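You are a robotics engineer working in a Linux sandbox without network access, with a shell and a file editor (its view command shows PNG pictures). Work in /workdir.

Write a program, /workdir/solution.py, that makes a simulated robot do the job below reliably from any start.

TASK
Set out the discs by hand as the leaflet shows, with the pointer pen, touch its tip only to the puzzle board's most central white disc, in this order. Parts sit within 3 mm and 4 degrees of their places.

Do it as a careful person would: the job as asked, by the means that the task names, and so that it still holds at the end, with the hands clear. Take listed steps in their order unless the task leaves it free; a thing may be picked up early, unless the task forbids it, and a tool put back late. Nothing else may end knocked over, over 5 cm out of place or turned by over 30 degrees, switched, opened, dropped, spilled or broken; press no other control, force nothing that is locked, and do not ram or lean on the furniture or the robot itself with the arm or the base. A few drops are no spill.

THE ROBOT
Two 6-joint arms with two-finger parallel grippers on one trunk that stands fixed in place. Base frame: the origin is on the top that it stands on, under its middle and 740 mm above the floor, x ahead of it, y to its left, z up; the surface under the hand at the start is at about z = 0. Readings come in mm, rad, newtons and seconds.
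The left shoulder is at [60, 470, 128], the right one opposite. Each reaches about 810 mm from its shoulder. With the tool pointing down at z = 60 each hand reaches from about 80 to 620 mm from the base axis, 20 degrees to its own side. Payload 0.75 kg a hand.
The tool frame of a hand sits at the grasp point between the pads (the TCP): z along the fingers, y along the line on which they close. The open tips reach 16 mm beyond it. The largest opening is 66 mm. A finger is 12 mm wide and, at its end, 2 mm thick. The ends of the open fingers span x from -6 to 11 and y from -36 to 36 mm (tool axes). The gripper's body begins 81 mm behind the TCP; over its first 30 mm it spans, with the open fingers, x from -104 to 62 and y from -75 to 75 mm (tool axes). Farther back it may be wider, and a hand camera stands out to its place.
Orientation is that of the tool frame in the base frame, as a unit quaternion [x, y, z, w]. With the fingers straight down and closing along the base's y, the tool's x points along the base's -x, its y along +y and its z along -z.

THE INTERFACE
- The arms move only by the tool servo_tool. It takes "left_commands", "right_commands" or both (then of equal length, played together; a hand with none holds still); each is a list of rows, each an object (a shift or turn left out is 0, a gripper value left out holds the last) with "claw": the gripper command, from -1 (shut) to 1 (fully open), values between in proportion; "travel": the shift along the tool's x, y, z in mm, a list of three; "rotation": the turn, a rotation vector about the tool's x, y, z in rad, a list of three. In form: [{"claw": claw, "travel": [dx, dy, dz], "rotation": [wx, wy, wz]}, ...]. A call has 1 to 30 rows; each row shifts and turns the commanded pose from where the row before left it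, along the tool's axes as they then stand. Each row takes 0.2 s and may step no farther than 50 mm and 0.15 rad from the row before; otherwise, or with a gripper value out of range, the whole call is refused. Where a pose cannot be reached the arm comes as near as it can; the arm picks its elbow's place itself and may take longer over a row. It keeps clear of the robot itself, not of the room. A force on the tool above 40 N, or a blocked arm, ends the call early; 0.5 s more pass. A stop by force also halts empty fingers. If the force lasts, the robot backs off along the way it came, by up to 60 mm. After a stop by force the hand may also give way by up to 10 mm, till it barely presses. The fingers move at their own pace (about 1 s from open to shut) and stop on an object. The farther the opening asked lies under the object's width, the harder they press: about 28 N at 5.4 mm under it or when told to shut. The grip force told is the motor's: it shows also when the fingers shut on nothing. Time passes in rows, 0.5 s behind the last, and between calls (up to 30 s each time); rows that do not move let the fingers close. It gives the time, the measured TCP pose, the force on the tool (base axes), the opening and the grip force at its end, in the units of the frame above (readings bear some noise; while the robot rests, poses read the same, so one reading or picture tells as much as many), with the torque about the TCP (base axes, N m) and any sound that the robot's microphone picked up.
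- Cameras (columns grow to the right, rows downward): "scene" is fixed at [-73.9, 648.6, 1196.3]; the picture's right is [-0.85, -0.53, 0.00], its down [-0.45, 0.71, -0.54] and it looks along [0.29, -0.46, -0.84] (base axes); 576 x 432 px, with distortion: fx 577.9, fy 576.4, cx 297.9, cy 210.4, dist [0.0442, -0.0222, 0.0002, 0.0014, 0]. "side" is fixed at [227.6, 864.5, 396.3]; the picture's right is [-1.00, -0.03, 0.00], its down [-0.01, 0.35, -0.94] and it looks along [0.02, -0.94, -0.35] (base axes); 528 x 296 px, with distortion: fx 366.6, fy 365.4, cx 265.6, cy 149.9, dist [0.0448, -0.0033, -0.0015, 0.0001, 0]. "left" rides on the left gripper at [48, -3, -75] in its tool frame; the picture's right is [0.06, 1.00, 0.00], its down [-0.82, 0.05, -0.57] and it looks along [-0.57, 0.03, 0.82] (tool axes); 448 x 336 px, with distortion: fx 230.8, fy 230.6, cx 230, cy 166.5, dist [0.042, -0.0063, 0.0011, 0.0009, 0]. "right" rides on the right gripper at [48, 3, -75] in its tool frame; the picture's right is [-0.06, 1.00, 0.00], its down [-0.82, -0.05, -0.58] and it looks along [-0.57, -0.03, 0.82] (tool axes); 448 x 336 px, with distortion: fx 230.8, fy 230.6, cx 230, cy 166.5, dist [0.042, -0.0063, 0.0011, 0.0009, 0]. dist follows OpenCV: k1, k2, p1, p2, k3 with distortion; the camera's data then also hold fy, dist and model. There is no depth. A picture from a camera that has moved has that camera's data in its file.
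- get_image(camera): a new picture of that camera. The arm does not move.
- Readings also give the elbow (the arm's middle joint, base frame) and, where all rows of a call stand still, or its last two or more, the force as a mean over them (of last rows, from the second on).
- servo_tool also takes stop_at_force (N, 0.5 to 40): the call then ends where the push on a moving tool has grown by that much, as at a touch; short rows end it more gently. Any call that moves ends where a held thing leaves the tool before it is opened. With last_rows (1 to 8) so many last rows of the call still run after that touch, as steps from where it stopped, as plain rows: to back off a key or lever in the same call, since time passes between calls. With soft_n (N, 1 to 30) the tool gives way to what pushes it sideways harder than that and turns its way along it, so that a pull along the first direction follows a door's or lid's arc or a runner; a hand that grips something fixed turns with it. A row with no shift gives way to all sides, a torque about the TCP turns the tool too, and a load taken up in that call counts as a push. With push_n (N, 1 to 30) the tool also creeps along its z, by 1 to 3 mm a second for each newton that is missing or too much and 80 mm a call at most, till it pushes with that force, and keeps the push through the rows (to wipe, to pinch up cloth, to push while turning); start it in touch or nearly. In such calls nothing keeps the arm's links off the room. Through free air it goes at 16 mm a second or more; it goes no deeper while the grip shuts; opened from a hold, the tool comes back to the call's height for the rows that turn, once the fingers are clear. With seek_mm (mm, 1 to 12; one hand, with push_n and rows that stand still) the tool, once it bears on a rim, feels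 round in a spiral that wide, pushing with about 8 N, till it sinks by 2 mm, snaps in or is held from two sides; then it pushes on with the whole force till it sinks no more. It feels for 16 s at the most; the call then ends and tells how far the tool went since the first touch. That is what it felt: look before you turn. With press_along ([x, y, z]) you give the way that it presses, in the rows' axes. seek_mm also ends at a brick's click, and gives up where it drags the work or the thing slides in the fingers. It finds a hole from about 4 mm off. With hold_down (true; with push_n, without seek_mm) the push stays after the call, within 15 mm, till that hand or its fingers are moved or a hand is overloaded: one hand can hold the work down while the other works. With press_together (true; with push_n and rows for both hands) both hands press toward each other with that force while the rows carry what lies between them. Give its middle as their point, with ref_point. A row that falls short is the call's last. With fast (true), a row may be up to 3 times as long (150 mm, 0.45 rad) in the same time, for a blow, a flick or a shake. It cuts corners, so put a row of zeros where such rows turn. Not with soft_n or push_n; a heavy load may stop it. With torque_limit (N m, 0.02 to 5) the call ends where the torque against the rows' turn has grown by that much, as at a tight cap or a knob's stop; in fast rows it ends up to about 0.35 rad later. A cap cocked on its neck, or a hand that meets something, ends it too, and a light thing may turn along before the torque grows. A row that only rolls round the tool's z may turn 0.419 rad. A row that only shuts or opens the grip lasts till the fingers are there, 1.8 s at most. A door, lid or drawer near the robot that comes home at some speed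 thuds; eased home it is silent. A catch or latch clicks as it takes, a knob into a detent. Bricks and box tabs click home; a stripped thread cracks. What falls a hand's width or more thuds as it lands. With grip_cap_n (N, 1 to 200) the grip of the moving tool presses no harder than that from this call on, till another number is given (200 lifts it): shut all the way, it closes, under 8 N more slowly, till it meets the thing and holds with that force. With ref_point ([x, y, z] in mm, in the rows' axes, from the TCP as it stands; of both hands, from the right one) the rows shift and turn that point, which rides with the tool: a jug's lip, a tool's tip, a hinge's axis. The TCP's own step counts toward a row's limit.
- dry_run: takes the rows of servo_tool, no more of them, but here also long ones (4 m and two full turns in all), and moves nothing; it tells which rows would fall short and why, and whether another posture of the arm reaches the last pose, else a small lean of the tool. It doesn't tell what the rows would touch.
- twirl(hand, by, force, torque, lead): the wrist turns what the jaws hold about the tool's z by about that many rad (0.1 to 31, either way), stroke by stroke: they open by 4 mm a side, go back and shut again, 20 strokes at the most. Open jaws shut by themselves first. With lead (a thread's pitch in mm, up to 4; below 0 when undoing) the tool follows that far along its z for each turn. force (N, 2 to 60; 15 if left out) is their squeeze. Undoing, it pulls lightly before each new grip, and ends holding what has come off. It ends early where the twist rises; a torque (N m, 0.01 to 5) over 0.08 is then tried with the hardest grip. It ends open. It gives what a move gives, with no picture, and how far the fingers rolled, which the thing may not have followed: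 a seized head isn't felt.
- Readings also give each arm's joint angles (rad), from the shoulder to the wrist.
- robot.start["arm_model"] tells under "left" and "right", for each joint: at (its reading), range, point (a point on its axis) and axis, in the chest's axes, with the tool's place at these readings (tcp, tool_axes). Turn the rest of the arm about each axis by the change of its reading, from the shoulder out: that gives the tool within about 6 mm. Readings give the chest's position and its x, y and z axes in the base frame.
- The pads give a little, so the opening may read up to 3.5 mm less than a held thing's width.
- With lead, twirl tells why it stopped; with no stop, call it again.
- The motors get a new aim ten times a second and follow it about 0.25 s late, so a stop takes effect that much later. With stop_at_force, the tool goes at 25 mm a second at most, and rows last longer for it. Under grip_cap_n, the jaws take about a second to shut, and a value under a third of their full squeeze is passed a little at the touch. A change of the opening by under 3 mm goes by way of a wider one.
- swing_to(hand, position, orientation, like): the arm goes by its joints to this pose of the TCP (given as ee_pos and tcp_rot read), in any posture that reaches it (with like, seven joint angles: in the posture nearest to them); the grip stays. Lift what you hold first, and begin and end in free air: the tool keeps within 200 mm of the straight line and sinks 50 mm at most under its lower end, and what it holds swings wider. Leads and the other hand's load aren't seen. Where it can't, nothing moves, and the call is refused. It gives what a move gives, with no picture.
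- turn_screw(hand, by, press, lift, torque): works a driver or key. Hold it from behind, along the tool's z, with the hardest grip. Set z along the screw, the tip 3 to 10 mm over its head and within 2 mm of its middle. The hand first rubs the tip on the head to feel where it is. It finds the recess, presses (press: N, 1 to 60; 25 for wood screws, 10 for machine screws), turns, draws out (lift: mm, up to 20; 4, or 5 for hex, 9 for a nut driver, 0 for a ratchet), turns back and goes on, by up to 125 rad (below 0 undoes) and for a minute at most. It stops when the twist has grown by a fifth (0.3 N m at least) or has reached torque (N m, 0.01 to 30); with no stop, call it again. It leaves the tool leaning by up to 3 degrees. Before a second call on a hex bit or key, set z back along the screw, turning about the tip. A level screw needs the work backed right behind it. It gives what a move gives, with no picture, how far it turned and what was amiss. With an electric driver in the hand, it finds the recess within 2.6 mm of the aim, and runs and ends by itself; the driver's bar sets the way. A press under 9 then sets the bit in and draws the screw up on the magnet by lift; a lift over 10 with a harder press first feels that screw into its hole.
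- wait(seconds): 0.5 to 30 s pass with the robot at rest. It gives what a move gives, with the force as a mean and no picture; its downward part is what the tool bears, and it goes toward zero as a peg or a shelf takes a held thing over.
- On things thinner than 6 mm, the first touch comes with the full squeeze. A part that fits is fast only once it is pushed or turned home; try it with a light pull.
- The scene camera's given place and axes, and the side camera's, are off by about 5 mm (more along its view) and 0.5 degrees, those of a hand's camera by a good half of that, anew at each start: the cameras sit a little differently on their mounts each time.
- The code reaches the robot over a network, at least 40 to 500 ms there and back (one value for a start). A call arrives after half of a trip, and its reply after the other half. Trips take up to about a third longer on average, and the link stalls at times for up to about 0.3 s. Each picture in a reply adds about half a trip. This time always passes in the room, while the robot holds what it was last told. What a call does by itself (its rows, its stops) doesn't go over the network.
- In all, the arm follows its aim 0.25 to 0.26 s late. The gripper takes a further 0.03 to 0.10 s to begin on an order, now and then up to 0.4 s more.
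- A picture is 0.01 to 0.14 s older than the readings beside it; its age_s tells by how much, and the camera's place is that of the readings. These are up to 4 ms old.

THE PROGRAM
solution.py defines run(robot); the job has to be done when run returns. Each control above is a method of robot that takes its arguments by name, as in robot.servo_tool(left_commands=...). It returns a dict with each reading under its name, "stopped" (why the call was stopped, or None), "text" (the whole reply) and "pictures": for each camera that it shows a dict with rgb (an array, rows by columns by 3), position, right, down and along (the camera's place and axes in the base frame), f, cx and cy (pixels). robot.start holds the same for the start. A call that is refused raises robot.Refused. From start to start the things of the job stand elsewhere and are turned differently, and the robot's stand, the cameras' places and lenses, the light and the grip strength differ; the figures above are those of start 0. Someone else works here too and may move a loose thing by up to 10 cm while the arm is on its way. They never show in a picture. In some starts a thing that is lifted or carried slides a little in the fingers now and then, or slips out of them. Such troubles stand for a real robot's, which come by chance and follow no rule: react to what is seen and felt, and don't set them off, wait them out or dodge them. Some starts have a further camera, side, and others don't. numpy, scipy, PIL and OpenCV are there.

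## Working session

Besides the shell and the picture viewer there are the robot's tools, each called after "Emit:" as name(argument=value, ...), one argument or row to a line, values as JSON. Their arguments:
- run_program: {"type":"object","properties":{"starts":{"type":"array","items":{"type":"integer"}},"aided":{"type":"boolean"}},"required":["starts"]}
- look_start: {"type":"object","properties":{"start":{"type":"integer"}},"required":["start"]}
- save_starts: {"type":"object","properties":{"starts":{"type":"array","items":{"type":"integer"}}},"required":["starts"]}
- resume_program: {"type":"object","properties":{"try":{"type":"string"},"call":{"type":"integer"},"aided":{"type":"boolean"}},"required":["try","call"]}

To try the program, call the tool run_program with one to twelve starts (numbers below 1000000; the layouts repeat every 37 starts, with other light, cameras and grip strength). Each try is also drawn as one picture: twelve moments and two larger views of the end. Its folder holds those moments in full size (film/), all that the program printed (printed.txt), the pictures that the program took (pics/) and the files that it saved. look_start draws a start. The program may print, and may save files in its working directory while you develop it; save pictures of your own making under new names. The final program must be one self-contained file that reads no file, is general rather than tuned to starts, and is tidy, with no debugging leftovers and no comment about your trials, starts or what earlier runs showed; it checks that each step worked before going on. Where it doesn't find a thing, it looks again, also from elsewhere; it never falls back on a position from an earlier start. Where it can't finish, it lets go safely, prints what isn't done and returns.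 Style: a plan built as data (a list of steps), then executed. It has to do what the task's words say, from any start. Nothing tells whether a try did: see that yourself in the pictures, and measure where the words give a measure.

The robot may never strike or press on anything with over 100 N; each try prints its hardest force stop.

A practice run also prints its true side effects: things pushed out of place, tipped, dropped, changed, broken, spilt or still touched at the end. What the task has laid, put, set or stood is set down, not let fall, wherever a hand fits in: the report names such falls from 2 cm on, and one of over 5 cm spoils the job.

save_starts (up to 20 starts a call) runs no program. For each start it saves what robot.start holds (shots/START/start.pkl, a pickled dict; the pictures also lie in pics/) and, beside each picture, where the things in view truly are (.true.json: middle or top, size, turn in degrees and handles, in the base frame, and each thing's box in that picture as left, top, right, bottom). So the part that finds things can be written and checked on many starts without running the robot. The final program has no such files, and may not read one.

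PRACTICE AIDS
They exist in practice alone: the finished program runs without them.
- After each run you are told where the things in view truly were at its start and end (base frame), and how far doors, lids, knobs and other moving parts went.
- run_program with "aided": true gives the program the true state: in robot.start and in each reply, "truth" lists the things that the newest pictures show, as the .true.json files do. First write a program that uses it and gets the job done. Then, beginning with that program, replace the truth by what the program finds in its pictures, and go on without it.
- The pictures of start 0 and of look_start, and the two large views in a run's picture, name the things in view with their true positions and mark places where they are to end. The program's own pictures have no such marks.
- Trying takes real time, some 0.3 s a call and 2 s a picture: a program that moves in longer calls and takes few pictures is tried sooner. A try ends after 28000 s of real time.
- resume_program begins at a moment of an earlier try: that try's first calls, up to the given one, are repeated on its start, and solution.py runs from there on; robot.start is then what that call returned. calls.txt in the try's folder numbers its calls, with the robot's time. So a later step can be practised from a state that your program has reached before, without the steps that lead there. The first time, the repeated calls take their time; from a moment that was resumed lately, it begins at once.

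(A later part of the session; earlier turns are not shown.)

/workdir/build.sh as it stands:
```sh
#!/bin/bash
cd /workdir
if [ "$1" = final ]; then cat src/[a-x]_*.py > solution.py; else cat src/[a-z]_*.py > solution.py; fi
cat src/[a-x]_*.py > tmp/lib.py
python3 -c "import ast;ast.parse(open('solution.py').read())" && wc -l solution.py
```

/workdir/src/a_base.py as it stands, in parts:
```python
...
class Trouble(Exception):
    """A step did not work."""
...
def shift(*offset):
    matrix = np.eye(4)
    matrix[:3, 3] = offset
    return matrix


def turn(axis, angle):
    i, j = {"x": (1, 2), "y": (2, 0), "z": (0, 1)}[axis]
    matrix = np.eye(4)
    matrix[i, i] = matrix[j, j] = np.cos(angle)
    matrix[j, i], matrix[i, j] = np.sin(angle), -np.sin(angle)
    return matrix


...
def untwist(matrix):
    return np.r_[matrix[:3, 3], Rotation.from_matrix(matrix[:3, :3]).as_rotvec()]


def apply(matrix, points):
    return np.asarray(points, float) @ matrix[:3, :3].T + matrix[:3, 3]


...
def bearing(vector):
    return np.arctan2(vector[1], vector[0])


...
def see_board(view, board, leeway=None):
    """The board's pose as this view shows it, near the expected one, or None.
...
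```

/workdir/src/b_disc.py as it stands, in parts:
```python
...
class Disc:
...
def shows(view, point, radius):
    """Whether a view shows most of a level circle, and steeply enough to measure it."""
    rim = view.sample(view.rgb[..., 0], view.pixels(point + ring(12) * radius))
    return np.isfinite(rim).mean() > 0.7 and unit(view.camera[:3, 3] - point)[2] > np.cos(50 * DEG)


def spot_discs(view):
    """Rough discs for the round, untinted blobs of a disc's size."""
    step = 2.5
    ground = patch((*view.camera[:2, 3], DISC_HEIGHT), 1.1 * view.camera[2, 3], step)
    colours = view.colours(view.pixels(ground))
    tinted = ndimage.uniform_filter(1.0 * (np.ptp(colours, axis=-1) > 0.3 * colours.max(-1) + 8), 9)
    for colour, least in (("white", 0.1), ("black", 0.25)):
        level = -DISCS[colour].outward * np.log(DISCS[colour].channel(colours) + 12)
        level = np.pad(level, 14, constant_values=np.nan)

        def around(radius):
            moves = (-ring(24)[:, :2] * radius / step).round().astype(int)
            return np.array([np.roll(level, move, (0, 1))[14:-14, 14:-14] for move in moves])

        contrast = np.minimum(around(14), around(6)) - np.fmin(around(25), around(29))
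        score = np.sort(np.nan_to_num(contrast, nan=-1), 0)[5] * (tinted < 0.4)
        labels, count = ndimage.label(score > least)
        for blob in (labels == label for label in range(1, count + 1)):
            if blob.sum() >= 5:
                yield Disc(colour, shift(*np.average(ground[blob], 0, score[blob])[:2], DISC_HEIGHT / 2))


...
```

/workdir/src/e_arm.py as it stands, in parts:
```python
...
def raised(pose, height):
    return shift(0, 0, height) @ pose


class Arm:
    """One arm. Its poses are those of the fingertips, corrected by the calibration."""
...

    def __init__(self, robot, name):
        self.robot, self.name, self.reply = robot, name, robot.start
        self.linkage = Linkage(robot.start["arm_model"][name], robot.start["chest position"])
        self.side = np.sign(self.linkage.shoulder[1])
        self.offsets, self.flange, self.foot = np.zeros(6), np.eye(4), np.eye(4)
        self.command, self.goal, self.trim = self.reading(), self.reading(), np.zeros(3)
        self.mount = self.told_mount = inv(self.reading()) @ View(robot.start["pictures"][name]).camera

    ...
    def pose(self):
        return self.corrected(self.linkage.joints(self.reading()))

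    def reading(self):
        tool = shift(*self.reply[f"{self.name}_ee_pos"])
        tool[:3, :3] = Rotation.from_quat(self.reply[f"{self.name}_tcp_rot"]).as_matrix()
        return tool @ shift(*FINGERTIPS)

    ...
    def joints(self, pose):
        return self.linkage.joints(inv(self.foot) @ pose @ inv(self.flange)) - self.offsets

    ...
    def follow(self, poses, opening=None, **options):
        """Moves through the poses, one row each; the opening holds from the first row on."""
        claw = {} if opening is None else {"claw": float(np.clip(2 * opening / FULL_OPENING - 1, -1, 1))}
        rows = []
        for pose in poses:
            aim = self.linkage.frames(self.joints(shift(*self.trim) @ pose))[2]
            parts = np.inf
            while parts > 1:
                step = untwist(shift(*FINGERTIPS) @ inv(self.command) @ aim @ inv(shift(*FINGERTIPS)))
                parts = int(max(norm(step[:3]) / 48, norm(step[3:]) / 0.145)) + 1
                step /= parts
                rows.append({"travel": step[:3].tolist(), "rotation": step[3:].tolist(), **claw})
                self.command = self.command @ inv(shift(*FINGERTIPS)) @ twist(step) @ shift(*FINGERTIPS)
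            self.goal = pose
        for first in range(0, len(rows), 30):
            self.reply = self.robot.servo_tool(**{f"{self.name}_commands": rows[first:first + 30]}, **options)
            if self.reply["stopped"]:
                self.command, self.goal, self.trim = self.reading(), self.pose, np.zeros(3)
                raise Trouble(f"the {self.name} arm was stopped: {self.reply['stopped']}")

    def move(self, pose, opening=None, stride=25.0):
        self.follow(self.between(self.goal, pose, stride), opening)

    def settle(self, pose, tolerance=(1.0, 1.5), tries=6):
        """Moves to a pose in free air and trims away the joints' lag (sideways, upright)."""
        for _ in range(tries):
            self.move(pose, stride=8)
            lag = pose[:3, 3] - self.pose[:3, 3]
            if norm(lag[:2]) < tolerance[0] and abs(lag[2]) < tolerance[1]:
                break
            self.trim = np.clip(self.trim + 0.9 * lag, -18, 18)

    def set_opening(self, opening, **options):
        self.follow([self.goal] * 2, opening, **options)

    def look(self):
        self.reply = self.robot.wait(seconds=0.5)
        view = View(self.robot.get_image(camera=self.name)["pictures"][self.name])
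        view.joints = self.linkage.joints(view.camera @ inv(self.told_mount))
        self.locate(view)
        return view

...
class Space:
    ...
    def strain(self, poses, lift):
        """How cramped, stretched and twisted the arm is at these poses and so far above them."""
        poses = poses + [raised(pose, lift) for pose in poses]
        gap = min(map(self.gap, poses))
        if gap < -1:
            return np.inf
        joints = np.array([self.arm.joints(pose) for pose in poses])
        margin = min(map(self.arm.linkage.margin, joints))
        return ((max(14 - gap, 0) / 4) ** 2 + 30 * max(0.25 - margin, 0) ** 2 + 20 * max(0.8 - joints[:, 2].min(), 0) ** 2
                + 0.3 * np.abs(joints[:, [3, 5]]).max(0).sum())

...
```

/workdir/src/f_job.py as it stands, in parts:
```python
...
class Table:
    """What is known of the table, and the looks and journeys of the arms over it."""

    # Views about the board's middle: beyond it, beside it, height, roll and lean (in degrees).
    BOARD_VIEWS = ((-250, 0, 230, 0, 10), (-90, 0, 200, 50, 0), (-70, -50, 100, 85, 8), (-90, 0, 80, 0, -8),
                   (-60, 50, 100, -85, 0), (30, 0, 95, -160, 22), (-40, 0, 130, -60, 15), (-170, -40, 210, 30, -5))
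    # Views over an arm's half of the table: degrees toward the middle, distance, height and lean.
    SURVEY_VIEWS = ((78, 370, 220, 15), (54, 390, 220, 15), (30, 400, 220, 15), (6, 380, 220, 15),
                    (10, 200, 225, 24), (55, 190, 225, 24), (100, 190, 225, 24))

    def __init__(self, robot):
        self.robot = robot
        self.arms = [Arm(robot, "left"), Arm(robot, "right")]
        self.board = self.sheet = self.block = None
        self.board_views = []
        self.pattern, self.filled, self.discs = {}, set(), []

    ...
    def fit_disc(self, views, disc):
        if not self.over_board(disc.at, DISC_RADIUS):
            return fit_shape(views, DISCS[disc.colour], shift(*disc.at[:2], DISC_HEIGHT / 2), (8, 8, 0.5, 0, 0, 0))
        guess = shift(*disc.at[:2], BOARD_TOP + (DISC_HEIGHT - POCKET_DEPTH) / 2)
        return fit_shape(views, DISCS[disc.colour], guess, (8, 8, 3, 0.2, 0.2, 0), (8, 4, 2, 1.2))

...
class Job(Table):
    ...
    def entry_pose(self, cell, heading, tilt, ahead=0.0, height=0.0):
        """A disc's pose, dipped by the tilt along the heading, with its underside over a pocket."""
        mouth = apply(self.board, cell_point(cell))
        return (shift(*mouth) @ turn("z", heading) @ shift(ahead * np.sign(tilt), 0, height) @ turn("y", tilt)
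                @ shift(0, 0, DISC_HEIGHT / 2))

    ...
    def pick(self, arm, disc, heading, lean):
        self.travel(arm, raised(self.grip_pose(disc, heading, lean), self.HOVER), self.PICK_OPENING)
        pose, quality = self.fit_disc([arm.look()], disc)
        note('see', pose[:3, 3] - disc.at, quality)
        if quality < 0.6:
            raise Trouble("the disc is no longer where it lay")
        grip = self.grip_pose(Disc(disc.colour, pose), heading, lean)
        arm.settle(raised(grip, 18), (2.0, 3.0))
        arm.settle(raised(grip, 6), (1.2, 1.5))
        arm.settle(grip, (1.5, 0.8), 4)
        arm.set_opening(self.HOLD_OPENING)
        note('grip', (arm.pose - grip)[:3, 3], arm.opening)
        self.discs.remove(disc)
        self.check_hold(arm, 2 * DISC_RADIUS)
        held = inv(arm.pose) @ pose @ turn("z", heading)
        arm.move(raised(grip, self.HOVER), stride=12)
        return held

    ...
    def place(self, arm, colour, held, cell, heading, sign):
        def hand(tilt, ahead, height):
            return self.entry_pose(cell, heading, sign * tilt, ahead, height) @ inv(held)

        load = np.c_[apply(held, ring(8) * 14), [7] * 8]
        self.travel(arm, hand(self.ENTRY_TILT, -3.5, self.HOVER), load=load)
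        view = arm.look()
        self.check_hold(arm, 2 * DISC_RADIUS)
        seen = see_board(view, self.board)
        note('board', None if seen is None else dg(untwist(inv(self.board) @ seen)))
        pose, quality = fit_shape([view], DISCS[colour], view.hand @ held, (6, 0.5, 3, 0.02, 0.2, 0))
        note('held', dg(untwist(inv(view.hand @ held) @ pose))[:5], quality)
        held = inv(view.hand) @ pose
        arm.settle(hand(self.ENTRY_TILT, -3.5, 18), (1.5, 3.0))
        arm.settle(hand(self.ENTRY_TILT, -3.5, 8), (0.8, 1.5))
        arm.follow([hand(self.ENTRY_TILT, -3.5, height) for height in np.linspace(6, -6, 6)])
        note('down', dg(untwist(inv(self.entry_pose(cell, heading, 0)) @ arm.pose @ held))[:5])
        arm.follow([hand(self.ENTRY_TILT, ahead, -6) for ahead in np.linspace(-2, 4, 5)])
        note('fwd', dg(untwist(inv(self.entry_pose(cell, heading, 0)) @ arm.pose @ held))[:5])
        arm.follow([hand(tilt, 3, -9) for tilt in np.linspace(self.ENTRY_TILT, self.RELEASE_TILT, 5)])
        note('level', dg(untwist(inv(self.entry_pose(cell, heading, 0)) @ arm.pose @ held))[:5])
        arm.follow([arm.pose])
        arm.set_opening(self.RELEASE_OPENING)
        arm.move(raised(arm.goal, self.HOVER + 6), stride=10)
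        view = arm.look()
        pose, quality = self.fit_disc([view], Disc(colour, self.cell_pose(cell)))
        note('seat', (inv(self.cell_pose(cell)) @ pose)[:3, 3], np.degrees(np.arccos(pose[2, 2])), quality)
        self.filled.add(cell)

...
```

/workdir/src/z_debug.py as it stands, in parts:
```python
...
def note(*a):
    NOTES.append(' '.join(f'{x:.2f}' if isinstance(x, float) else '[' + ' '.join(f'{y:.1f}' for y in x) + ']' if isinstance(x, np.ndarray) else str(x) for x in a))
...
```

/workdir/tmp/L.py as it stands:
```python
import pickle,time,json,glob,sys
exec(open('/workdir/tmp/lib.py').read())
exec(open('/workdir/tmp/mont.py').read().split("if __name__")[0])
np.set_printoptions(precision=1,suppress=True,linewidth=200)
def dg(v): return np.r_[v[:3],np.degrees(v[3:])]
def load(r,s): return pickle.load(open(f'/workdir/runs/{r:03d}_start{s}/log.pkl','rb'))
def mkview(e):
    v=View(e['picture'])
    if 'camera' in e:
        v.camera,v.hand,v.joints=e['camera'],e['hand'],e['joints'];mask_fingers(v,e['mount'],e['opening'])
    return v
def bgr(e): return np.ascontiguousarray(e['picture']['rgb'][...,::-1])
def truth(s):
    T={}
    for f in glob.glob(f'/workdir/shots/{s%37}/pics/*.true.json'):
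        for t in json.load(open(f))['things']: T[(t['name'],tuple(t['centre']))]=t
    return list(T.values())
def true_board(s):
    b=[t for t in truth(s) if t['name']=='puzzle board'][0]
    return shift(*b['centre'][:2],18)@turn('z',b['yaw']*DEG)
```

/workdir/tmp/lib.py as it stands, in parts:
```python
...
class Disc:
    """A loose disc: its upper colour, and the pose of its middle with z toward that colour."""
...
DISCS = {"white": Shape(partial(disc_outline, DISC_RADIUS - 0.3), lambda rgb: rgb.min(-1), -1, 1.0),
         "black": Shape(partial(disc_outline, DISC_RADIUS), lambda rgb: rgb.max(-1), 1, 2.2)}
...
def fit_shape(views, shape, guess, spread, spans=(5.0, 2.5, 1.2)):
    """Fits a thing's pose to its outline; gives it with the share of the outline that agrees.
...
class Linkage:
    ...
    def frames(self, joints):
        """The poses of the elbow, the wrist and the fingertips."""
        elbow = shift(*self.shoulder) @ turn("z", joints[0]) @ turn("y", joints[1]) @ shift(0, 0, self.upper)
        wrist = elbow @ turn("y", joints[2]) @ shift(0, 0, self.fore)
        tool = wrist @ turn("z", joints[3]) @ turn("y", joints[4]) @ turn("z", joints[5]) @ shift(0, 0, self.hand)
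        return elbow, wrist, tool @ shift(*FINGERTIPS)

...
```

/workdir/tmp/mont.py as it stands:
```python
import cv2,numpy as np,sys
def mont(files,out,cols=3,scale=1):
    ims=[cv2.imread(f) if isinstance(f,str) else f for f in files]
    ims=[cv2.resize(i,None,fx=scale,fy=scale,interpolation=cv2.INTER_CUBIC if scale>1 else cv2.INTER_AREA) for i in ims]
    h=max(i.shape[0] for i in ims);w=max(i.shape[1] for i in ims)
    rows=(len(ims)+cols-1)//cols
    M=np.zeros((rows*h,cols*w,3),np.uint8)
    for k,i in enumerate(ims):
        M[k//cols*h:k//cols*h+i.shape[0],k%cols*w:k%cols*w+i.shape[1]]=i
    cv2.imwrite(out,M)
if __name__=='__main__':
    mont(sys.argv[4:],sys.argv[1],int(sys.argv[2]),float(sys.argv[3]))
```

```bash
cd /workdir; cat runs/009_start*/notes.txt
```

```text
7 True | 
b2 left 0.03 [0.0 0.0 0.0] 1 477 | see [-0.0 0.5 0.0] 1.00 | grip [-1.8 -1.3 -1.1] 38.60 | board [-0.3 -0.1 -0.2 0.0 -0.0 0.0] | held [0.9 -0.9 -1.7 -0.1 -3.4] 0.68 | down [-2.4 0.4 -3.1 -0.6 12.7] | fwd [2.0 0.8 -3.0 -0.5 13.2] | level [1.8 0.3 -6.4 -0.6 4.4] | seat [-2.0 -2.5 0.9] 2.01 1.00 | 
c3 right 3.70 [20.0 15.0 165.0] 1 656 | see [-0.1 0.0 0.3] 1.00 | grip [0.9 1.5 -1.2] 38.60 | board [-0.9 -1.3 -0.0 -0.0 -0.1 0.5] | held [0.4 -0.5 0.6 0.0 -1.7] 0.88 | down [-3.6 -1.8 -0.5 0.8 13.8] | fwd [0.3 -0.2 -1.0 0.6 14.5] | level [1.7 -1.8 -3.6 0.6 5.1] | seat [-0.4 -1.4 0.8] 3.36 1.00 | 
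c2 left 0.38 [0.0 0.0 0.0] -1 514 | see [0.0 0.5 -0.8] 1.00 | grip [-1.9 1.3 -1.7] 38.50 | board [-1.6 -1.2 -0.3 0.0 0.1 0.5] | held [-0.2 0.7 0.3 -0.0 0.9] 0.97 | down [5.9 -0.8 -1.6 -0.3 -13.4] | fwd [2.8 -1.1 -2.0 -0.2 -14.2] | level [0.8 -1.5 -3.3 -0.6 -5.1] | seat [1.7 -0.3 0.4] 5.76 0.96 | 
c4 left 0.11 [0.0 0.0 15.0] 1 444 | see [0.1 0.2 -0.4] 1.00 | grip [-0.3 -0.3 -1.0] 38.40 | board [-1.0 -1.2 0.1 -0.0 -0.0 0.5] | held [0.0 -0.3 -0.3 0.2 0.3] 1.00 | down [-2.2 -0.6 -3.2 -0.2 12.4] | fwd [-0.8 -0.9 -3.1 -0.1 13.1] | level [-0.6 -0.3 -5.5 -0.5 4.2] | seat [-4.9 -4.5 -1.8] 1.56 0.90 | 
d3 right 1.07 [-10.0 0.0 0.0] -1 609 | see [-0.3 0.4 -0.5] 0.96 | grip [0.5 -0.1 -1.0] 38.50 | board [-5.1 -5.0 -0.1 0.1 -0.0 1.1] | held [-0.2 -0.4 0.6 -0.2 1.6] 0.91 | down [5.7 1.2 -0.5 -0.6 -13.0] | fwd [4.5 1.5 -0.6 -0.5 -14.2] | level [2.6 5.2 -2.8 -0.5 -5.0] | seat [-5.5 -1.0 0.7] 7.50 0.79 | 
d4 left 0.30 [0.0 0.0 15.0] 1 489 | see [0.4 -0.2 -0.1] 1.00 | grip [-0.3 0.1 -1.2] 38.40 | board [-4.8 -4.9 0.0 -0.0 0.0 1.1] | held [1.1 -0.2 -0.2 -0.2 0.1] 1.00 | down [-0.8 -0.5 0.3 -0.6 12.5] | fwd [-0.3 -0.5 0.3 -0.3 13.6] | level [3.4 -1.1 -3.2 -0.5 3.9] | seat [1.1 1.1 2.4] 10.67 0.92 | 
e4 right 0.03 [0.0 0.0 0.0] -1 535 | see [0.0 0.2 0.0] 0.96 | grip [0.0 0.7 -0.5] 38.40 | board [-4.9 -4.9 -0.0 -0.0 0.0 1.1] | held [0.3 0.4 -0.4 -0.1 0.4] 0.94 | down [5.9 1.1 -1.6 -0.8 -13.1] | fwd [4.3 1.0 -2.2 -0.8 -14.1] | level [2.9 3.6 -4.1 -0.4 -5.2] | seat [-3.9 -2.7 -1.3] 4.62 0.81
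6 True | 
b2 right 0.06 [0.0 0.0 0.0] 1 480 | see [0.3 0.2 -0.2] 0.81 | grip [-0.1 0.0 -0.4] 38.40 | board [0.1 -0.1 0.1 0.0 -0.0 -0.0] | held [-1.8 0.1 1.2 0.0 0.8] 1.00 | down [-2.4 0.4 -0.9 -0.6 12.8] | fwd [0.4 0.6 -1.2 -0.6 13.5] | level [0.1 0.3 -2.3 -0.8 4.4] | seat [0.6 -0.6 1.3] 2.95 1.00 | 
c3 left 0.10 [0.0 0.0 0.0] 1 485 | see [-0.1 0.7 0.4] 1.00 | grip [-0.2 -0.1 -0.9] 38.40 | board [-0.2 -0.4 -0.3 -0.0 -0.0 0.0] | held [0.0 -0.0 0.7 0.0 1.0] 1.00 | down [-2.1 -0.1 -2.2 0.1 12.3] | fwd [0.9 -0.5 -2.8 -0.1 12.9] | level [0.5 -0.7 -3.6 -0.2 4.3] | seat [1.0 0.8 0.9] 2.03 1.00 | 
c2 right 0.66 [-10.0 0.0 -30.0] 1 531 | see [0.9 0.5 -0.7] 1.00 | grip [-2.0 -0.9 -2.0] 38.40 | board [0.2 -0.1 -0.2 -0.0 -0.0 0.0] | held [-0.8 -0.3 0.5 -0.2 1.0] 1.03 | down [1.3 2.7 0.8 -0.7 12.6] | fwd [1.7 2.7 1.0 -1.3 13.3] | level [7.7 4.7 -1.0 -0.4 3.4] | seat [7.7 -0.9 0.2] 7.39 0.92 | 
c4 right 0.69 [-10.0 0.0 -30.0] -1 571 | see [0.2 0.4 -0.7] 0.98 | grip [-0.2 0.1 -0.5] 38.40 | board [-0.1 -0.2 -0.0 0.1 0.0 0.0] | held [-0.9 -0.1 0.6 -0.2 1.3] 0.91 | down [3.3 1.6 -1.4 -0.4 -13.5] | fwd [1.8 0.4 -1.7 -0.2 -14.2] | level [-1.0 0.0 -4.6 -0.4 -5.6] | seat [-0.4 -1.2 -1.9] 0.76 0.88 | 
d3 left 0.11 [0.0 -15.0 0.0] 1 438 | see [-0.1 -2.1 -0.1] 1.00 | grip [-0.0 1.5 -1.0] 38.40 | board [0.1 -0.1 0.1 -0.1 -0.0 -0.0] | held [0.6 -0.4 -0.4 -0.1 -0.0] 1.00 | down [-1.9 0.7 -3.2 0.0 12.1] | fwd [1.2 0.8 -3.3 -0.0 12.6] | level [2.3 0.5 -4.3 0.0 3.6] | seat [-0.9 -0.1 -1.9] 4.65 0.96 | 
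d4 left 0.27 [0.0 0.0 0.0] 1 468 | see [0.5 0.4 -0.2] 1.00 | grip [1.2 -0.0 -0.1] 38.40 | board [0.1 0.0 -0.3 -0.1 -0.0 -0.0] | held [0.2 0.5 -0.5 -0.1 0.0] 1.00 | down [-2.1 -0.5 -3.5 -0.4 12.3] | fwd [0.8 -0.3 -3.5 -0.5 12.7] | level [0.9 -0.9 -5.8 -0.3 3.9] | seat [-0.5 0.4 -1.8] 3.33 0.98
```

```bash
cd /workdir; cat > tmp/mv.py <<'E'
exec(open('/workdir/tmp/L.py').read())
class R:pass
def moves(r,s,lo,hi):
    D=load(r,s);rb=R();rb.start=D['start'];A={h:Arm(rb,h) for h in('left','right')}
    for e in D['log']:
        if e['kind']=='move' and lo<=e['n']<=hi:
            a=A[e['arm']];a.reply=e['reply'];Z=turn('z',-bearing(e['goal'][:3,3]-a.shoulder))
            qc=a.linkage.joints(e['command']);q=a.linkage.joints(a.reading())
            f=lambda v,n=1,w=5:' '.join(f'{x:{w}.{n}f}' for x in v)
            print(e['n'],f"{e['reply']['time_s']:.1f}",e['by'].split('/')[-1][:6].ljust(6),f"z{e['goal'][2,3]:3.0f}",'T',f(apply(Z,e['trim'])),' E',f(apply(Z,(e['pose']-e['goal'])[:3,3])),' dq',f(1000*(q-qc)[:5],0,3),' F',f(apply(Z,e['reply'][e['arm']+'_ft_force']),0,3))
if __name__=='__main__':moves(*map(int,sys.argv[1:]))
E
python3 tmp/mv.py 9 1 148 180; echo; python3 tmp/mv.py 9 0 188 245
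```

```text
148 240.1 travel z240 T   0.0   0.0   0.0  E   1.1   0.4  -1.7  dq  14   3   3 -13  -6  F   4  -0   2
149 243.1 travel z 41 T   0.0   0.0   0.0  E   1.1   0.1   5.0  dq  -0 -11  -6   1  11  F   1   0   2
152 246.2 settle z 22 T   0.0   0.0   0.0  E   1.8  -0.4   5.8  dq  -2 -14  -6   1  10  F   0  -1   2
153 247.2 settle z 22 T  -1.6   0.3  -5.3  E   0.8  -0.2   0.4  dq  -1 -12  -8  -1  10  F   1  -1   2
154 248.4 settle z 10 T  -1.6   0.3  -5.3  E   1.0  -0.1   0.2  dq  -2 -12  -8   1  10  F   1   0   2
155 249.4 settle z  4 T  -1.6   0.3  -5.3  E   2.1  -0.1   1.1  dq  -2 -12 -12   2  14  F   0  -0   3
156 250.4 settle z  4 T  -3.5   0.4  -6.2  E  -0.2   0.1  -1.2  dq  -2  -7 -13   3  14  F   1  -0   2
157 251.4 settle z  4 T  -3.3   0.3  -5.1  E  -0.4   0.2  -1.4  dq  -2  -5 -10   3   9  F   1   0   0
158 252.3 settle z  4 T  -3.0   0.1  -3.8  E  -1.0   0.2  -1.8  dq   0  -2  -6   0   4  F   1  -0  -0
159 253.5 set_op z  4 T  -2.1  -0.1  -2.2  E  -2.2  -0.1  -2.0  dq  -1   0  -2   2   4  F   1   1   1
160 255.1 pick   z 40 T  -2.1  -0.1  -2.2  E  -6.0  -0.0  -5.8  dq   1   7   5  -1   7  F  -0  -1  -4
161 260.1 travel z 57 T   0.0   0.0   0.0  E  -3.1  -4.5  -3.1  dq  -4   2   7 -13   5  F  -9   0  -1
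164 263.3 settle z 38 T   0.0   0.0   0.0  E   0.3  -5.9   1.1  dq  -6   5 -14 -13  13  F   2  -0   1
165 264.3 settle z 38 T  -0.3   5.3  -1.0  E   0.7  -1.4   1.1  dq  -7   6 -18 -15  15  F   1  -1   1
166 265.3 settle z 38 T  -0.9   6.5  -2.0  E   0.6  -0.0  -0.5  dq  -7   8 -20 -14  15  F   3  -0   1
167 266.5 settle z 28 T  -0.9   6.5  -2.0  E   0.6  -0.1   1.8  dq  -7   2 -17 -13  13  F   1  -1   2
168 267.5 settle z 28 T  -1.4   6.6  -3.6  E   0.9  -0.2  -0.3  dq  -7   7 -24 -15  18  F   1  -0   2
169 268.7 settle z 28 T  -2.2   6.8  -3.3  E  -0.6   0.0  -2.9  dq  -7   9 -19 -14  13  F   2  -0   1
170 269.7 settle z 28 T  -1.7   6.7  -0.7  E  -1.0   0.1  -3.1  dq  -7  11 -12 -14   7  F   0   0   0
171 270.7 settle z 28 T  -0.8   6.6   2.1  E  -3.1   0.6  -3.3  dq  -6  11  -1 -15   6  F  -5  -1  -1
172 271.7 settle z 28 T   2.0   6.1   5.1  E  -1.2   0.4   1.9  dq  -5   2   7 -15   4  F  -8   1  -1
173 273.7 place  z 14 T   3.0   5.8   3.4  E   4.2   0.5   7.0  dq  -4   2 -16 -14  14  F  -5   0   3
174 275.5 place  z 14 T   3.0   5.8   3.4  E  -1.9   4.1   7.2  dq   4 -10   6 -17  20  F -15   1   8
175 277.3 place  z 11 T   3.0   5.8   3.4  E   6.1   1.8   8.0  dq  -3   2 -18 -11  12  F   4   0   9
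176 278.3 place  z 19 T   3.0   5.8   3.4  E  -0.6  -0.1   1.2  dq  -8   1   6  -7   8  F  -8   0   0
177 279.9 set_op z 19 T   3.0   5.8   3.4  E  -1.0  -0.2   1.3  dq  -8   2   2  -8  14  F  -1  -0  -0
178 281.7 place  z 61 T   3.0   5.8   3.4  E  -1.8   0.1 -15.2  dq  -6  30   7 -11   3  F   0   1  -3

188 282.9 place  z 58 T   3.0  -0.4  -2.6  E  -2.5  -1.6 -15.7  dq   1  18  14  -9   0  F  -1  -1  -2
191 288.1 travel z 40 T   0.0   0.0   0.0  E  -0.0   0.6   2.3  dq   8 -11   1  -6   4  F   3   2  -1
194 290.9 settle z 21 T   0.0   0.0   0.0  E   1.6  -0.2   5.0  dq   3 -22  -1  -6   5  F   1   1   2
195 291.8 settle z 21 T  -1.4   0.2  -4.5  E   1.6  -0.4   1.1  dq   2 -22  -4  -7   6  F   1  -0   2
196 292.9 settle z  9 T  -1.4   0.2  -4.5  E   1.5  -0.2   0.6  dq   2 -22  -2  -7   3  F  -0   1   2
197 293.8 settle z  9 T  -2.7   0.4  -5.0  E  -0.3  -0.4  -1.2  dq  -1 -17  -1  -5  -0  F   1   0   2
198 294.7 settle z  3 T  -2.7   0.4  -5.0  E   0.4  -0.6  -0.1  dq  -3 -20  -3  -4   3  F  -0   0   1
199 296.2 set_op z  3 T  -2.7   0.4  -5.0  E   0.0  -0.5  -1.0  dq  -3 -16  -4  -3   4  F   1   1   4
200 297.7 pick   z 39 T  -2.7   0.4  -5.0  E  -7.0  -1.1  -6.4  dq  -1  -5  11  -6   3  F  -0  -0  -2
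201 300.4 travel z 56 T   0.0   0.0   0.0  E  -2.0   2.1   2.9  dq   6 -11   9  -1   0  F  -6   1  -0
204 303.2 settle z 39 T   0.0   0.0   0.0  E   3.4   2.0   6.8  dq   4  -4 -19  -1  14  F   1   0   1
205 304.1 settle z 39 T  -3.0  -1.8  -6.2  E   1.1   0.3   0.3  dq   5  -2 -22  -1  14  F   0   0   1
206 305.3 settle z 29 T  -3.0  -1.8  -6.2  E   0.4  -0.3   0.6  dq   3  -5 -17  -1  13  F   2   1   1
207 307.2 place  z 15 T  -3.0  -1.8  -6.2  E   0.1  -0.6   2.9  dq   2 -11 -15   0  15  F   0  -0   9
208 308.9 place  z 15 T  -3.0  -1.8  -6.2  E  -5.8  -2.7   3.1  dq  -1 -21   3  -2  19  F -11   0  10
209 310.6 place  z 12 T  -3.0  -1.8  -6.2  E  -3.8  -1.5   3.5  dq   5 -16  -9  -9  27  F  -4  -0  13
210 311.4 place  z 15 T  -3.0  -1.8  -6.2  E   0.0   0.1  -0.3  dq   5  -8  -8  -1   4  F   0   1   6
211 317.3 set_op z 15 T  -3.0  -1.8  -6.2  E  -0.1   0.4  -0.4  dq   5  -9  -8  -1   4  F   1   1   6
212 319.0 place  z 57 T  -3.0  -1.8  -6.2  E  -6.8  -2.9 -14.5  dq  -2  17   4  -0   5  F  -1  -0  -2
215 325.5 travel z240 T   0.0   0.0   0.0  E   3.5   0.1  -2.9  dq  12  14  -3 -13  -7  F   4  -0   1
216 330.2 travel z 41 T   0.0   0.0   0.0  E   4.5  -5.1   8.4  dq  -8  -7 -20 -11  16  F   0  -1   2
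219 333.0 settle z 22 T   0.0   0.0   0.0  E   3.8  -5.3   8.1  dq  -8 -10 -15 -13  14  F   0   1   2
220 333.9 settle z 22 T  -3.4   4.7  -7.3  E   0.5   0.0   0.2  dq -10  -9 -15  -3  14  F   0  -1   2
221 335.0 settle z 10 T  -3.4   4.7  -7.3  E   0.3  -0.0  -0.7  dq -10  -8 -13  -4  11  F   1  -1   2
222 335.8 settle z  4 T  -3.4   4.7  -7.3  E   0.5  -0.2  -0.6  dq -10  -9 -13  -5  12  F   1  -1   2
223 337.3 set_op z  4 T  -3.4   4.7  -7.3  E   0.3  -0.4  -1.0  dq -10  -8 -13  -8  12  F   1  -1   5
224 338.8 pick   z 40 T  -3.4   4.7  -7.3  E  -6.5  -0.3 -13.4  dq  -9  16  -2  -8  11  F   0   0  -4
225 341.6 travel z 57 T   0.0   0.0   0.0  E  -2.8  -4.2  -1.4  dq  -4   1  -2 -10  15  F  -8  -0  -1
228 344.4 settle z 39 T   0.0   0.0   0.0  E   2.7  -4.5   5.4  dq  -3   8 -34 -14  31  F   1   1   2
229 345.3 settle z 39 T  -2.4   4.0  -4.9  E  -1.4  -2.9  -5.0  dq  -8  11 -24 -10  24  F   3  -0   1
230 346.2 settle z 39 T  -1.2   6.6  -0.4  E  -3.1  -0.2  -7.3  dq  -8  11  -1 -10   5  F  -1  -1  -1
231 347.1 settle z 39 T   1.6   6.8   6.2  E  -1.1   0.9  -0.2  dq  -7   7   5 -10   4  F  -5  -1  -1
232 348.2 settle z 29 T   1.6   6.8   6.2  E   2.8   0.7   9.9  dq  -7  -2  -8 -10   6  F   2  -0   2
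233 349.1 settle z 29 T  -0.9   6.1  -2.7  E  -0.3   0.9   0.6  dq  -6  -3  -6 -10   7  F   1  -1   2
234 349.9 settle z 29 T  -0.7   5.3  -3.2  E  -0.7   1.0  -1.5  dq  -4  -2  -3 -12   6  F  -3  -2   1
235 350.8 settle z 29 T  -0.0   4.5  -1.9  E  -1.6   0.8  -2.4  dq  -3  -2   3 -12   4  F  -7   1  -0
236 351.7 settle z 29 T   1.4   3.8   0.3  E  -1.4   1.0  -1.2  dq  -1  -3   9 -15   3  F  -7   1   0
237 352.6 settle z 29 T   2.7   2.8   1.4  E   0.0   0.9  -0.9  dq   1  -2   9 -16   2  F  -7   1  -0
238 354.5 place  z 15 T   2.7   2.0   2.2  E   3.7   1.1   5.7  dq   2  -1 -11 -14  12  F   0  -0   3
239 356.2 place  z 15 T   2.7   2.0   2.2  E  10.0   1.3   5.6  dq   2  10 -23 -12  -7  F  13   1   2
240 357.9 place  z 12 T   2.7   2.0   2.2  E   6.2   5.1   6.3  dq   8  -4  -3 -10 -11  F  -2   1   1
241 358.9 place  z 18 T   2.7   2.0   2.2  E   0.5  -1.0   1.5  dq  -1  -1   3 -11   8  F  -8  -1  -0
242 360.6 set_op z 18 T   2.7   2.0   2.2  E   0.6  -1.1   1.7  dq  -2   1  -1  -9  12  F   2  -0   1
243 362.2 place  z 60 T   2.7   2.0   2.2  E  -0.3  -1.3 -15.7  dq  -2  32  -6 -10  10  F  -1  -0  -3
```

```bash
cd /workdir; python3 - <<'E'
p='/workdir/src/e_arm.py';s=open(p).read()
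s=s.replace('''
    def __init__(self, robot, name):''','''    # Friction holds each moving joint at least this far behind its command.
    DRAG = np.array([4, 9, 8, 4, 3, 0]) / 1000

    def __init__(self, robot, name):''')
s=s.replace('''        self.mount = self.told_mount =''','''        self.wanted, self.sense = self.linkage.joints(self.command), np.zeros(6)
        self.mount = self.told_mount =''')
s=s.replace('''            aim = self.linkage.frames(self.joints(shift(*self.trim) @ pose))[2]
''','''            wanted = self.joints(shift(*self.trim) @ pose)
            self.wanted, self.sense = wanted, np.clip(self.sense + (wanted - self.wanted) / 0.001, -1, 1)
            aim = self.linkage.frames(wanted + self.sense * self.DRAG)[2]
''')
s=s.replace(s[s.index("    def settle("):s.index("    def set_opening")],'''    def descend(self, pose, heights, tolerance):
        """Comes down over a pose in stages, trimming away the joints' lag after each.

        The lag changes with the direction of travel, so a miss is mended by coming down anew.
        """
        for _ in range(3):
            for height in heights:
                sinking = self.goal[2, 3] > pose[2, 3] + height
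                self.move(raised(pose, height), stride=5)
                lag = (self.goal - self.pose)[:3, 3]
                self.trim = np.clip(self.trim + 0.8 * lag * sinking, -15, 15)
            note('d', lag)
            if norm(lag[:2]) < tolerance:
                return
        if norm(lag[:2]) > 3 * tolerance:
            raise Trouble(f"the {self.name} hand does not come to its place")

''')
open(p,'w').write(s)
p='/workdir/src/f_job.py';s=open(p).read()
s=s.replace('''        arm.settle(raised(grip, 18), (2.0, 3.0))
        arm.settle(raised(grip, 6), (1.2, 1.5))
        arm.settle(grip, (1.5, 0.8), 4)
''','''        arm.descend(grip, (26, 16), 3.0)
        arm.descend(grip, (8, 4, 0.7), 2.0)
''')
s=s.replace(s[s.index("        arm.settle(hand(self.ENTRY_TILT, -3.5, 18)"):s.index("        view = arm.look()\n        pose, quality = self.fit_disc([view], Disc(colour")],'''        self.board = seen
        def dbg(tag):
            v = arm.look(); b = see_board(v, self.board)
            p, q = fit_shape([v], DISCS[colour], v.hand @ held, (1, 0.5, 1, 0.02, 0.2, 0))
            note(tag, dg(untwist(inv(self.entry_pose(cell, heading, 0)) @ v.hand @ held))[[0, 1, 2, 4]], 'piv', dg(untwist(inv(v.hand @ held) @ p))[4], 'tip', (inv(self.board) @ v.hand)[2, 3], None if b is None else (inv(self.board) @ b)[:3, 3])
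        arm.descend(hand(self.ENTRY_TILT, -5, 0), (27, 19, 13, 8), 1.0)
        arm.follow([hand(self.ENTRY_TILT, -5, height) for height in np.linspace(5, -3, 4)])
        dbg('down')
        arm.follow([hand(self.ENTRY_TILT, ahead, -3) for ahead in np.linspace(-3.5, 2, 4)])
        dbg('fwd')
        arm.follow([hand(tilt, 1.5, -5) for tilt in np.linspace(self.ENTRY_TILT, self.RELEASE_TILT, 5)])
        dbg('level')
        arm.follow([hand(self.RELEASE_TILT, 0, -3)] * 2, self.RELEASE_OPENING)
        arm.move(raised(arm.goal, self.HOVER + 6))
''')
s=s.replace("hand(self.ENTRY_TILT, -3.5, self.HOVER)","hand(self.ENTRY_TILT, -5, self.HOVER)").replace("arm.move(raised(grip, self.HOVER), stride=12)","arm.move(raised(grip, self.HOVER))")
open(p,'w').write(s)
E
./build.sh
cat > tmp/fin.py <<'E'
exec(open('/workdir/tmp/L.py').read())
def final_truth(D):
    T=None
    for e in D['log']:
        if e.get('truth') and e['kind']=='fixed':T=e['truth']
    return T
E
python3 - <<'E'
exec(open('/workdir/tmp/L.py').read())
D=load(9,1);E=[e for e in D['log'] if e['kind']=='look' and e['arm']=='left' and 'survey' in e['by']]
mont([bgr(e) for e in E],'tmp/m.png',4,0.6)
E
```

```text
1186 solution.py
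```

View /workdir/tmp/m.png

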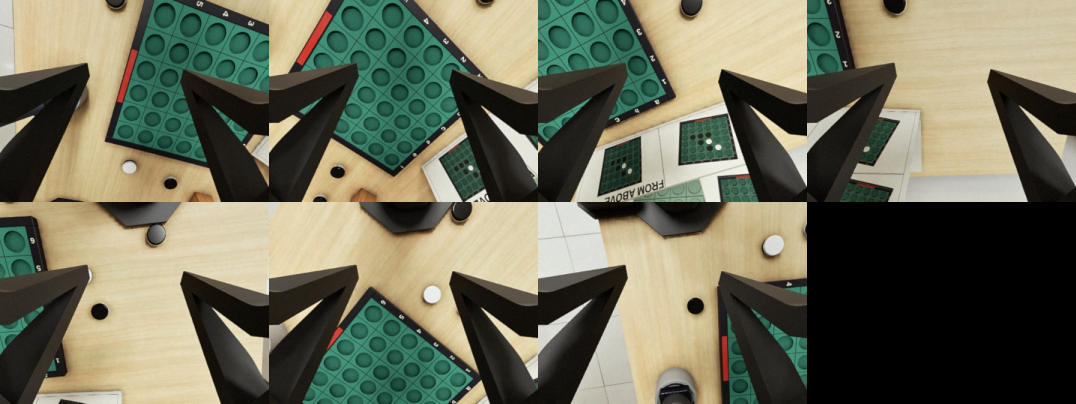

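```bash
cd /workdir; python3 - <<'E'
p='/workdir/src/b_disc.py';s=open(p).read()
s=s.replace('''        contrast = np.minimum(around(14), around(6)) - np.fmin(around(25), around(29))
        score = np.sort(np.nan_to_num(contrast, nan=-1), 0)[5] * (tinted < 0.4)
''','''        inside = np.sort(np.nan_to_num(np.minimum(around(14), around(6)), nan=-9), 0)[4]
        contrast = inside - np.fmin(around(25), around(29))
        score = np.sort(np.nan_to_num(contrast, nan=-1), 0)[8] * (tinted < 0.4)
''').replace("blob.sum() >= 5","blob.sum() >= 4")
open(p,'w').write(s)
p='/workdir/src/f_job.py';s=open(p).read()
s=s.replace("((78, 370, 220, 15), (54, 390, 220, 15), (30, 400, 220, 15), (6, 380, 220, 15),\n                    (10, 200, 225, 24), (55, 190, 225, 24), (100, 190, 225, 24))",
"((75, 310, 225, 18), (50, 340, 225, 18), (27, 370, 225, 18), (4, 340, 225, 18),\n                    (10, 200, 225, 24), (55, 190, 225, 24), (100, 200, 225, 24))")
open(p,'w').write(s)
p='/workdir/src/e_arm.py';s=open(p).read()
s=s.replace("20 * max(0.8 - joints","20 * max(0.9 - joints")
open(p,'w').write(s)
E
./build.sh; cat > tmp/t6.py <<'E'
exec(open('/workdir/tmp/L.py').read())
def note(*a):pass
class R:pass
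for a in sys.argv[1:]:
    r,s=map(int,a.split(':'));D=load(r,s);T=truth(s)
    rb=R();rb.start=D['start'];job=Job(rb);job.board=[e['board'] for e in D['log'] if e['kind']=='look'][0];W=true_board(s)@inv(job.board)
    best={i:[] for i,t in enumerate(T) if t['name']=='puzzle disc'};bad=[]
    for h in('left','right'):
        V=[mkview(e) for e in D['log'] if e['kind']=='look' and e['arm']==h][8:15]
        for v in V:
            for d in spot_discs(v):
                U=[u for u in V if shows(u,d.at,22)]
                if not U:continue
                P,q=job.fit_disc(U,d);p=apply(W,P[:3,3])
                m=[i for i in best if norm(p-T[i]['centre'])<9 and (T[i]['tilt']>90)==(d.colour=='white')]
                if m:best[m[0]].append(q)
                else:bad.append((round(float(q),2),d.colour[0],p[:2].round().tolist()))
    print(a,*[f"{'w' if T[i]['tilt']>90 else 'b'}{len(q)}:{max(q+[0]):.2f}" for i,q in best.items()],len(bad),sorted(bad)[-2:])
E
python3 tmp/t6.py 8:1 8:25 8:33 8:35 9:0 9:1
```

```text
1187 solution.py
8:1 w3:1.00 b4:0.95 w5:0.94 b2:0.99 b2:0.99 b2:1.01 b1:0.80 18 [(0.42, 'w', [-5.0, -36.0]), (0.48, 'b', [136.0, -114.0])]
8:25 w3:0.83 b3:0.90 w2:1.00 b2:0.98 b2:1.04 b1:0.90 b3:0.95 21 [(0.4, 'b', [491.0, -200.0]), (0.56, 'b', [525.0, 148.0])]
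8:33 w2:1.00 b3:0.92 w3:0.99 b3:0.99 b2:1.05 b2:1.00 b2:0.81 16 [(0.33, 'b', [481.0, 250.0]), (0.42, 'w', [-16.0, -36.0])]
8:35 w2:0.89 b2:1.00 w3:0.82 b2:0.99 b2:0.99 b5:0.99 b2:0.96 15 [(0.5, 'b', [20.0, 14.0]), (0.6, 'b', [346.0, 102.0])]
9:0 w5:1.00 b3:0.99 w2:0.94 b3:0.96 b4:0.99 b5:1.00 b2:0.94 26 [(0.36, 'b', [395.0, -102.0]), (0.4, 'b', [502.0, 243.0])]
9:1 w0:0.00 b0:0.00 w0:0.00 b0:0.00 b0:0.00 b0:0.00 b0:0.00 46 [(1.0, 'b', [531.0, -85.0]), (1.0, 'w', [401.0, 310.0])]
```

Emit:
run_program(
  starts=[0,1],
  aided=true,
)

```text
start 0: the program ran to its end; ended at 440 s after 323 calls; force stops 0; side effects: none; picture: runs/010_start0/film.png
truly, at the start (base frame, mm): puzzle board middle [345.0, 80.0, 9.0], turned -90.0 degrees; puzzle disc middle [258.0, -141.0, 7.0], turned -87.0 degrees; puzzle disc middle [206.0, 313.0, 7.0], turned -112.0 degrees; puzzle disc middle [302.0, 349.0, 7.0], turned -98.0 degrees; puzzle disc middle [212.0, -381.0, 7.0], turned -52.0 degrees; puzzle disc middle [437.0, 331.0, 7.0], turned 118.0 degrees; puzzle disc middle [346.0, -178.0, 7.0], turned -39.0 degrees; puzzle disc middle [46.0, 270.0, 7.0], turned 135.0 degrees; pointer pen middle [336.0, -285.0, 76.0], turned -93.0 degrees; pen block middle [338.0, -280.0, 29.0], turned -93.0 degrees; leaflet middle [664.0, 116.0, 133.0], turned -92.0 degrees
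truly, at the end (base frame, mm): puzzle board middle [345.0, 80.0, 9.0], turned -90.0 degrees; puzzle disc middle [373.0, 107.0, 19.0], turned 96.0 degrees; puzzle disc middle [319.0, 106.0, 19.0], turned -104.0 degrees; puzzle disc middle [425.0, 161.0, 19.0], turned -111.0 degrees; puzzle disc middle [317.0, -2.0, 19.0], turned -21.0 degrees; puzzle disc middle [425.0, 106.0, 19.0], turned 90.0 degrees; puzzle disc middle [373.0, 52.0, 19.0], turned -27.0 degrees; puzzle disc middle [319.0, 53.0, 19.0], turned -174.0 degrees; pointer pen middle [336.0, -285.0, 76.0], turned -93.0 degrees; pen block middle [338.0, -280.0, 29.0], turned -93.0 degrees; leaflet middle [664.0, 116.0, 133.0], turned -92.0 degrees
calls 323 cpu 17

start 1: the program ran to its end; ended at 403 s after 272 calls; force stops 0; side effects: none; picture: runs/010_start1/film.png
truly, at the start (base frame, mm): puzzle board middle [302.0, 61.0, 9.0], turned -92.0 degrees; puzzle disc middle [204.0, -187.0, 7.0], turned -88.0 degrees; puzzle disc middle [73.0, 208.0, 7.0], turned -119.0 degrees; puzzle disc middle [251.0, 319.0, 7.0], turned -75.0 degrees; puzzle disc middle [358.0, -351.0, 7.0], turned 107.0 degrees; puzzle disc middle [337.0, 343.0, 7.0], turned 18.0 degrees; puzzle disc middle [341.0, -216.0, 7.0], turned -81.0 degrees; puzzle disc middle [185.0, 488.0, 7.0], turned -29.0 degrees; pointer pen middle [459.0, -271.0, 76.0], turned -92.0 degrees; pen block middle [461.0, -266.0, 29.0], turned -92.0 degrees; leaflet middle [634.0, 148.0, 133.0], turned -95.0 degrees
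truly, at the end (base frame, mm): puzzle board middle [302.0, 61.0, 9.0], turned -92.0 degrees; puzzle disc middle [218.0, -16.0, 19.0], turned -81.0 degrees; puzzle disc middle [277.0, 88.0, 19.0], turned -78.0 degrees; puzzle disc middle [275.0, 36.0, 19.0], turned -100.0 degrees; puzzle disc middle [220.0, 36.0, 19.0], turned 124.0 degrees; puzzle disc middle [337.0, 343.0, 7.0], turned 18.0 degrees; puzzle disc middle [328.0, 33.0, 19.0], turned -91.0 degrees; puzzle disc middle [185.0, 488.0, 7.0], turned -29.0 degrees; pointer pen middle [459.0, -271.0, 76.0], turned -92.0 degrees; leaflet middle [634.0, 148.0, 133.0], turned -95.0 degrees; pen block middle [461.0, -266.0, 29.0], turned -92.0 degrees
the fingers hold nothing
the fingers hold nothing
calls 272 cpu 16
```

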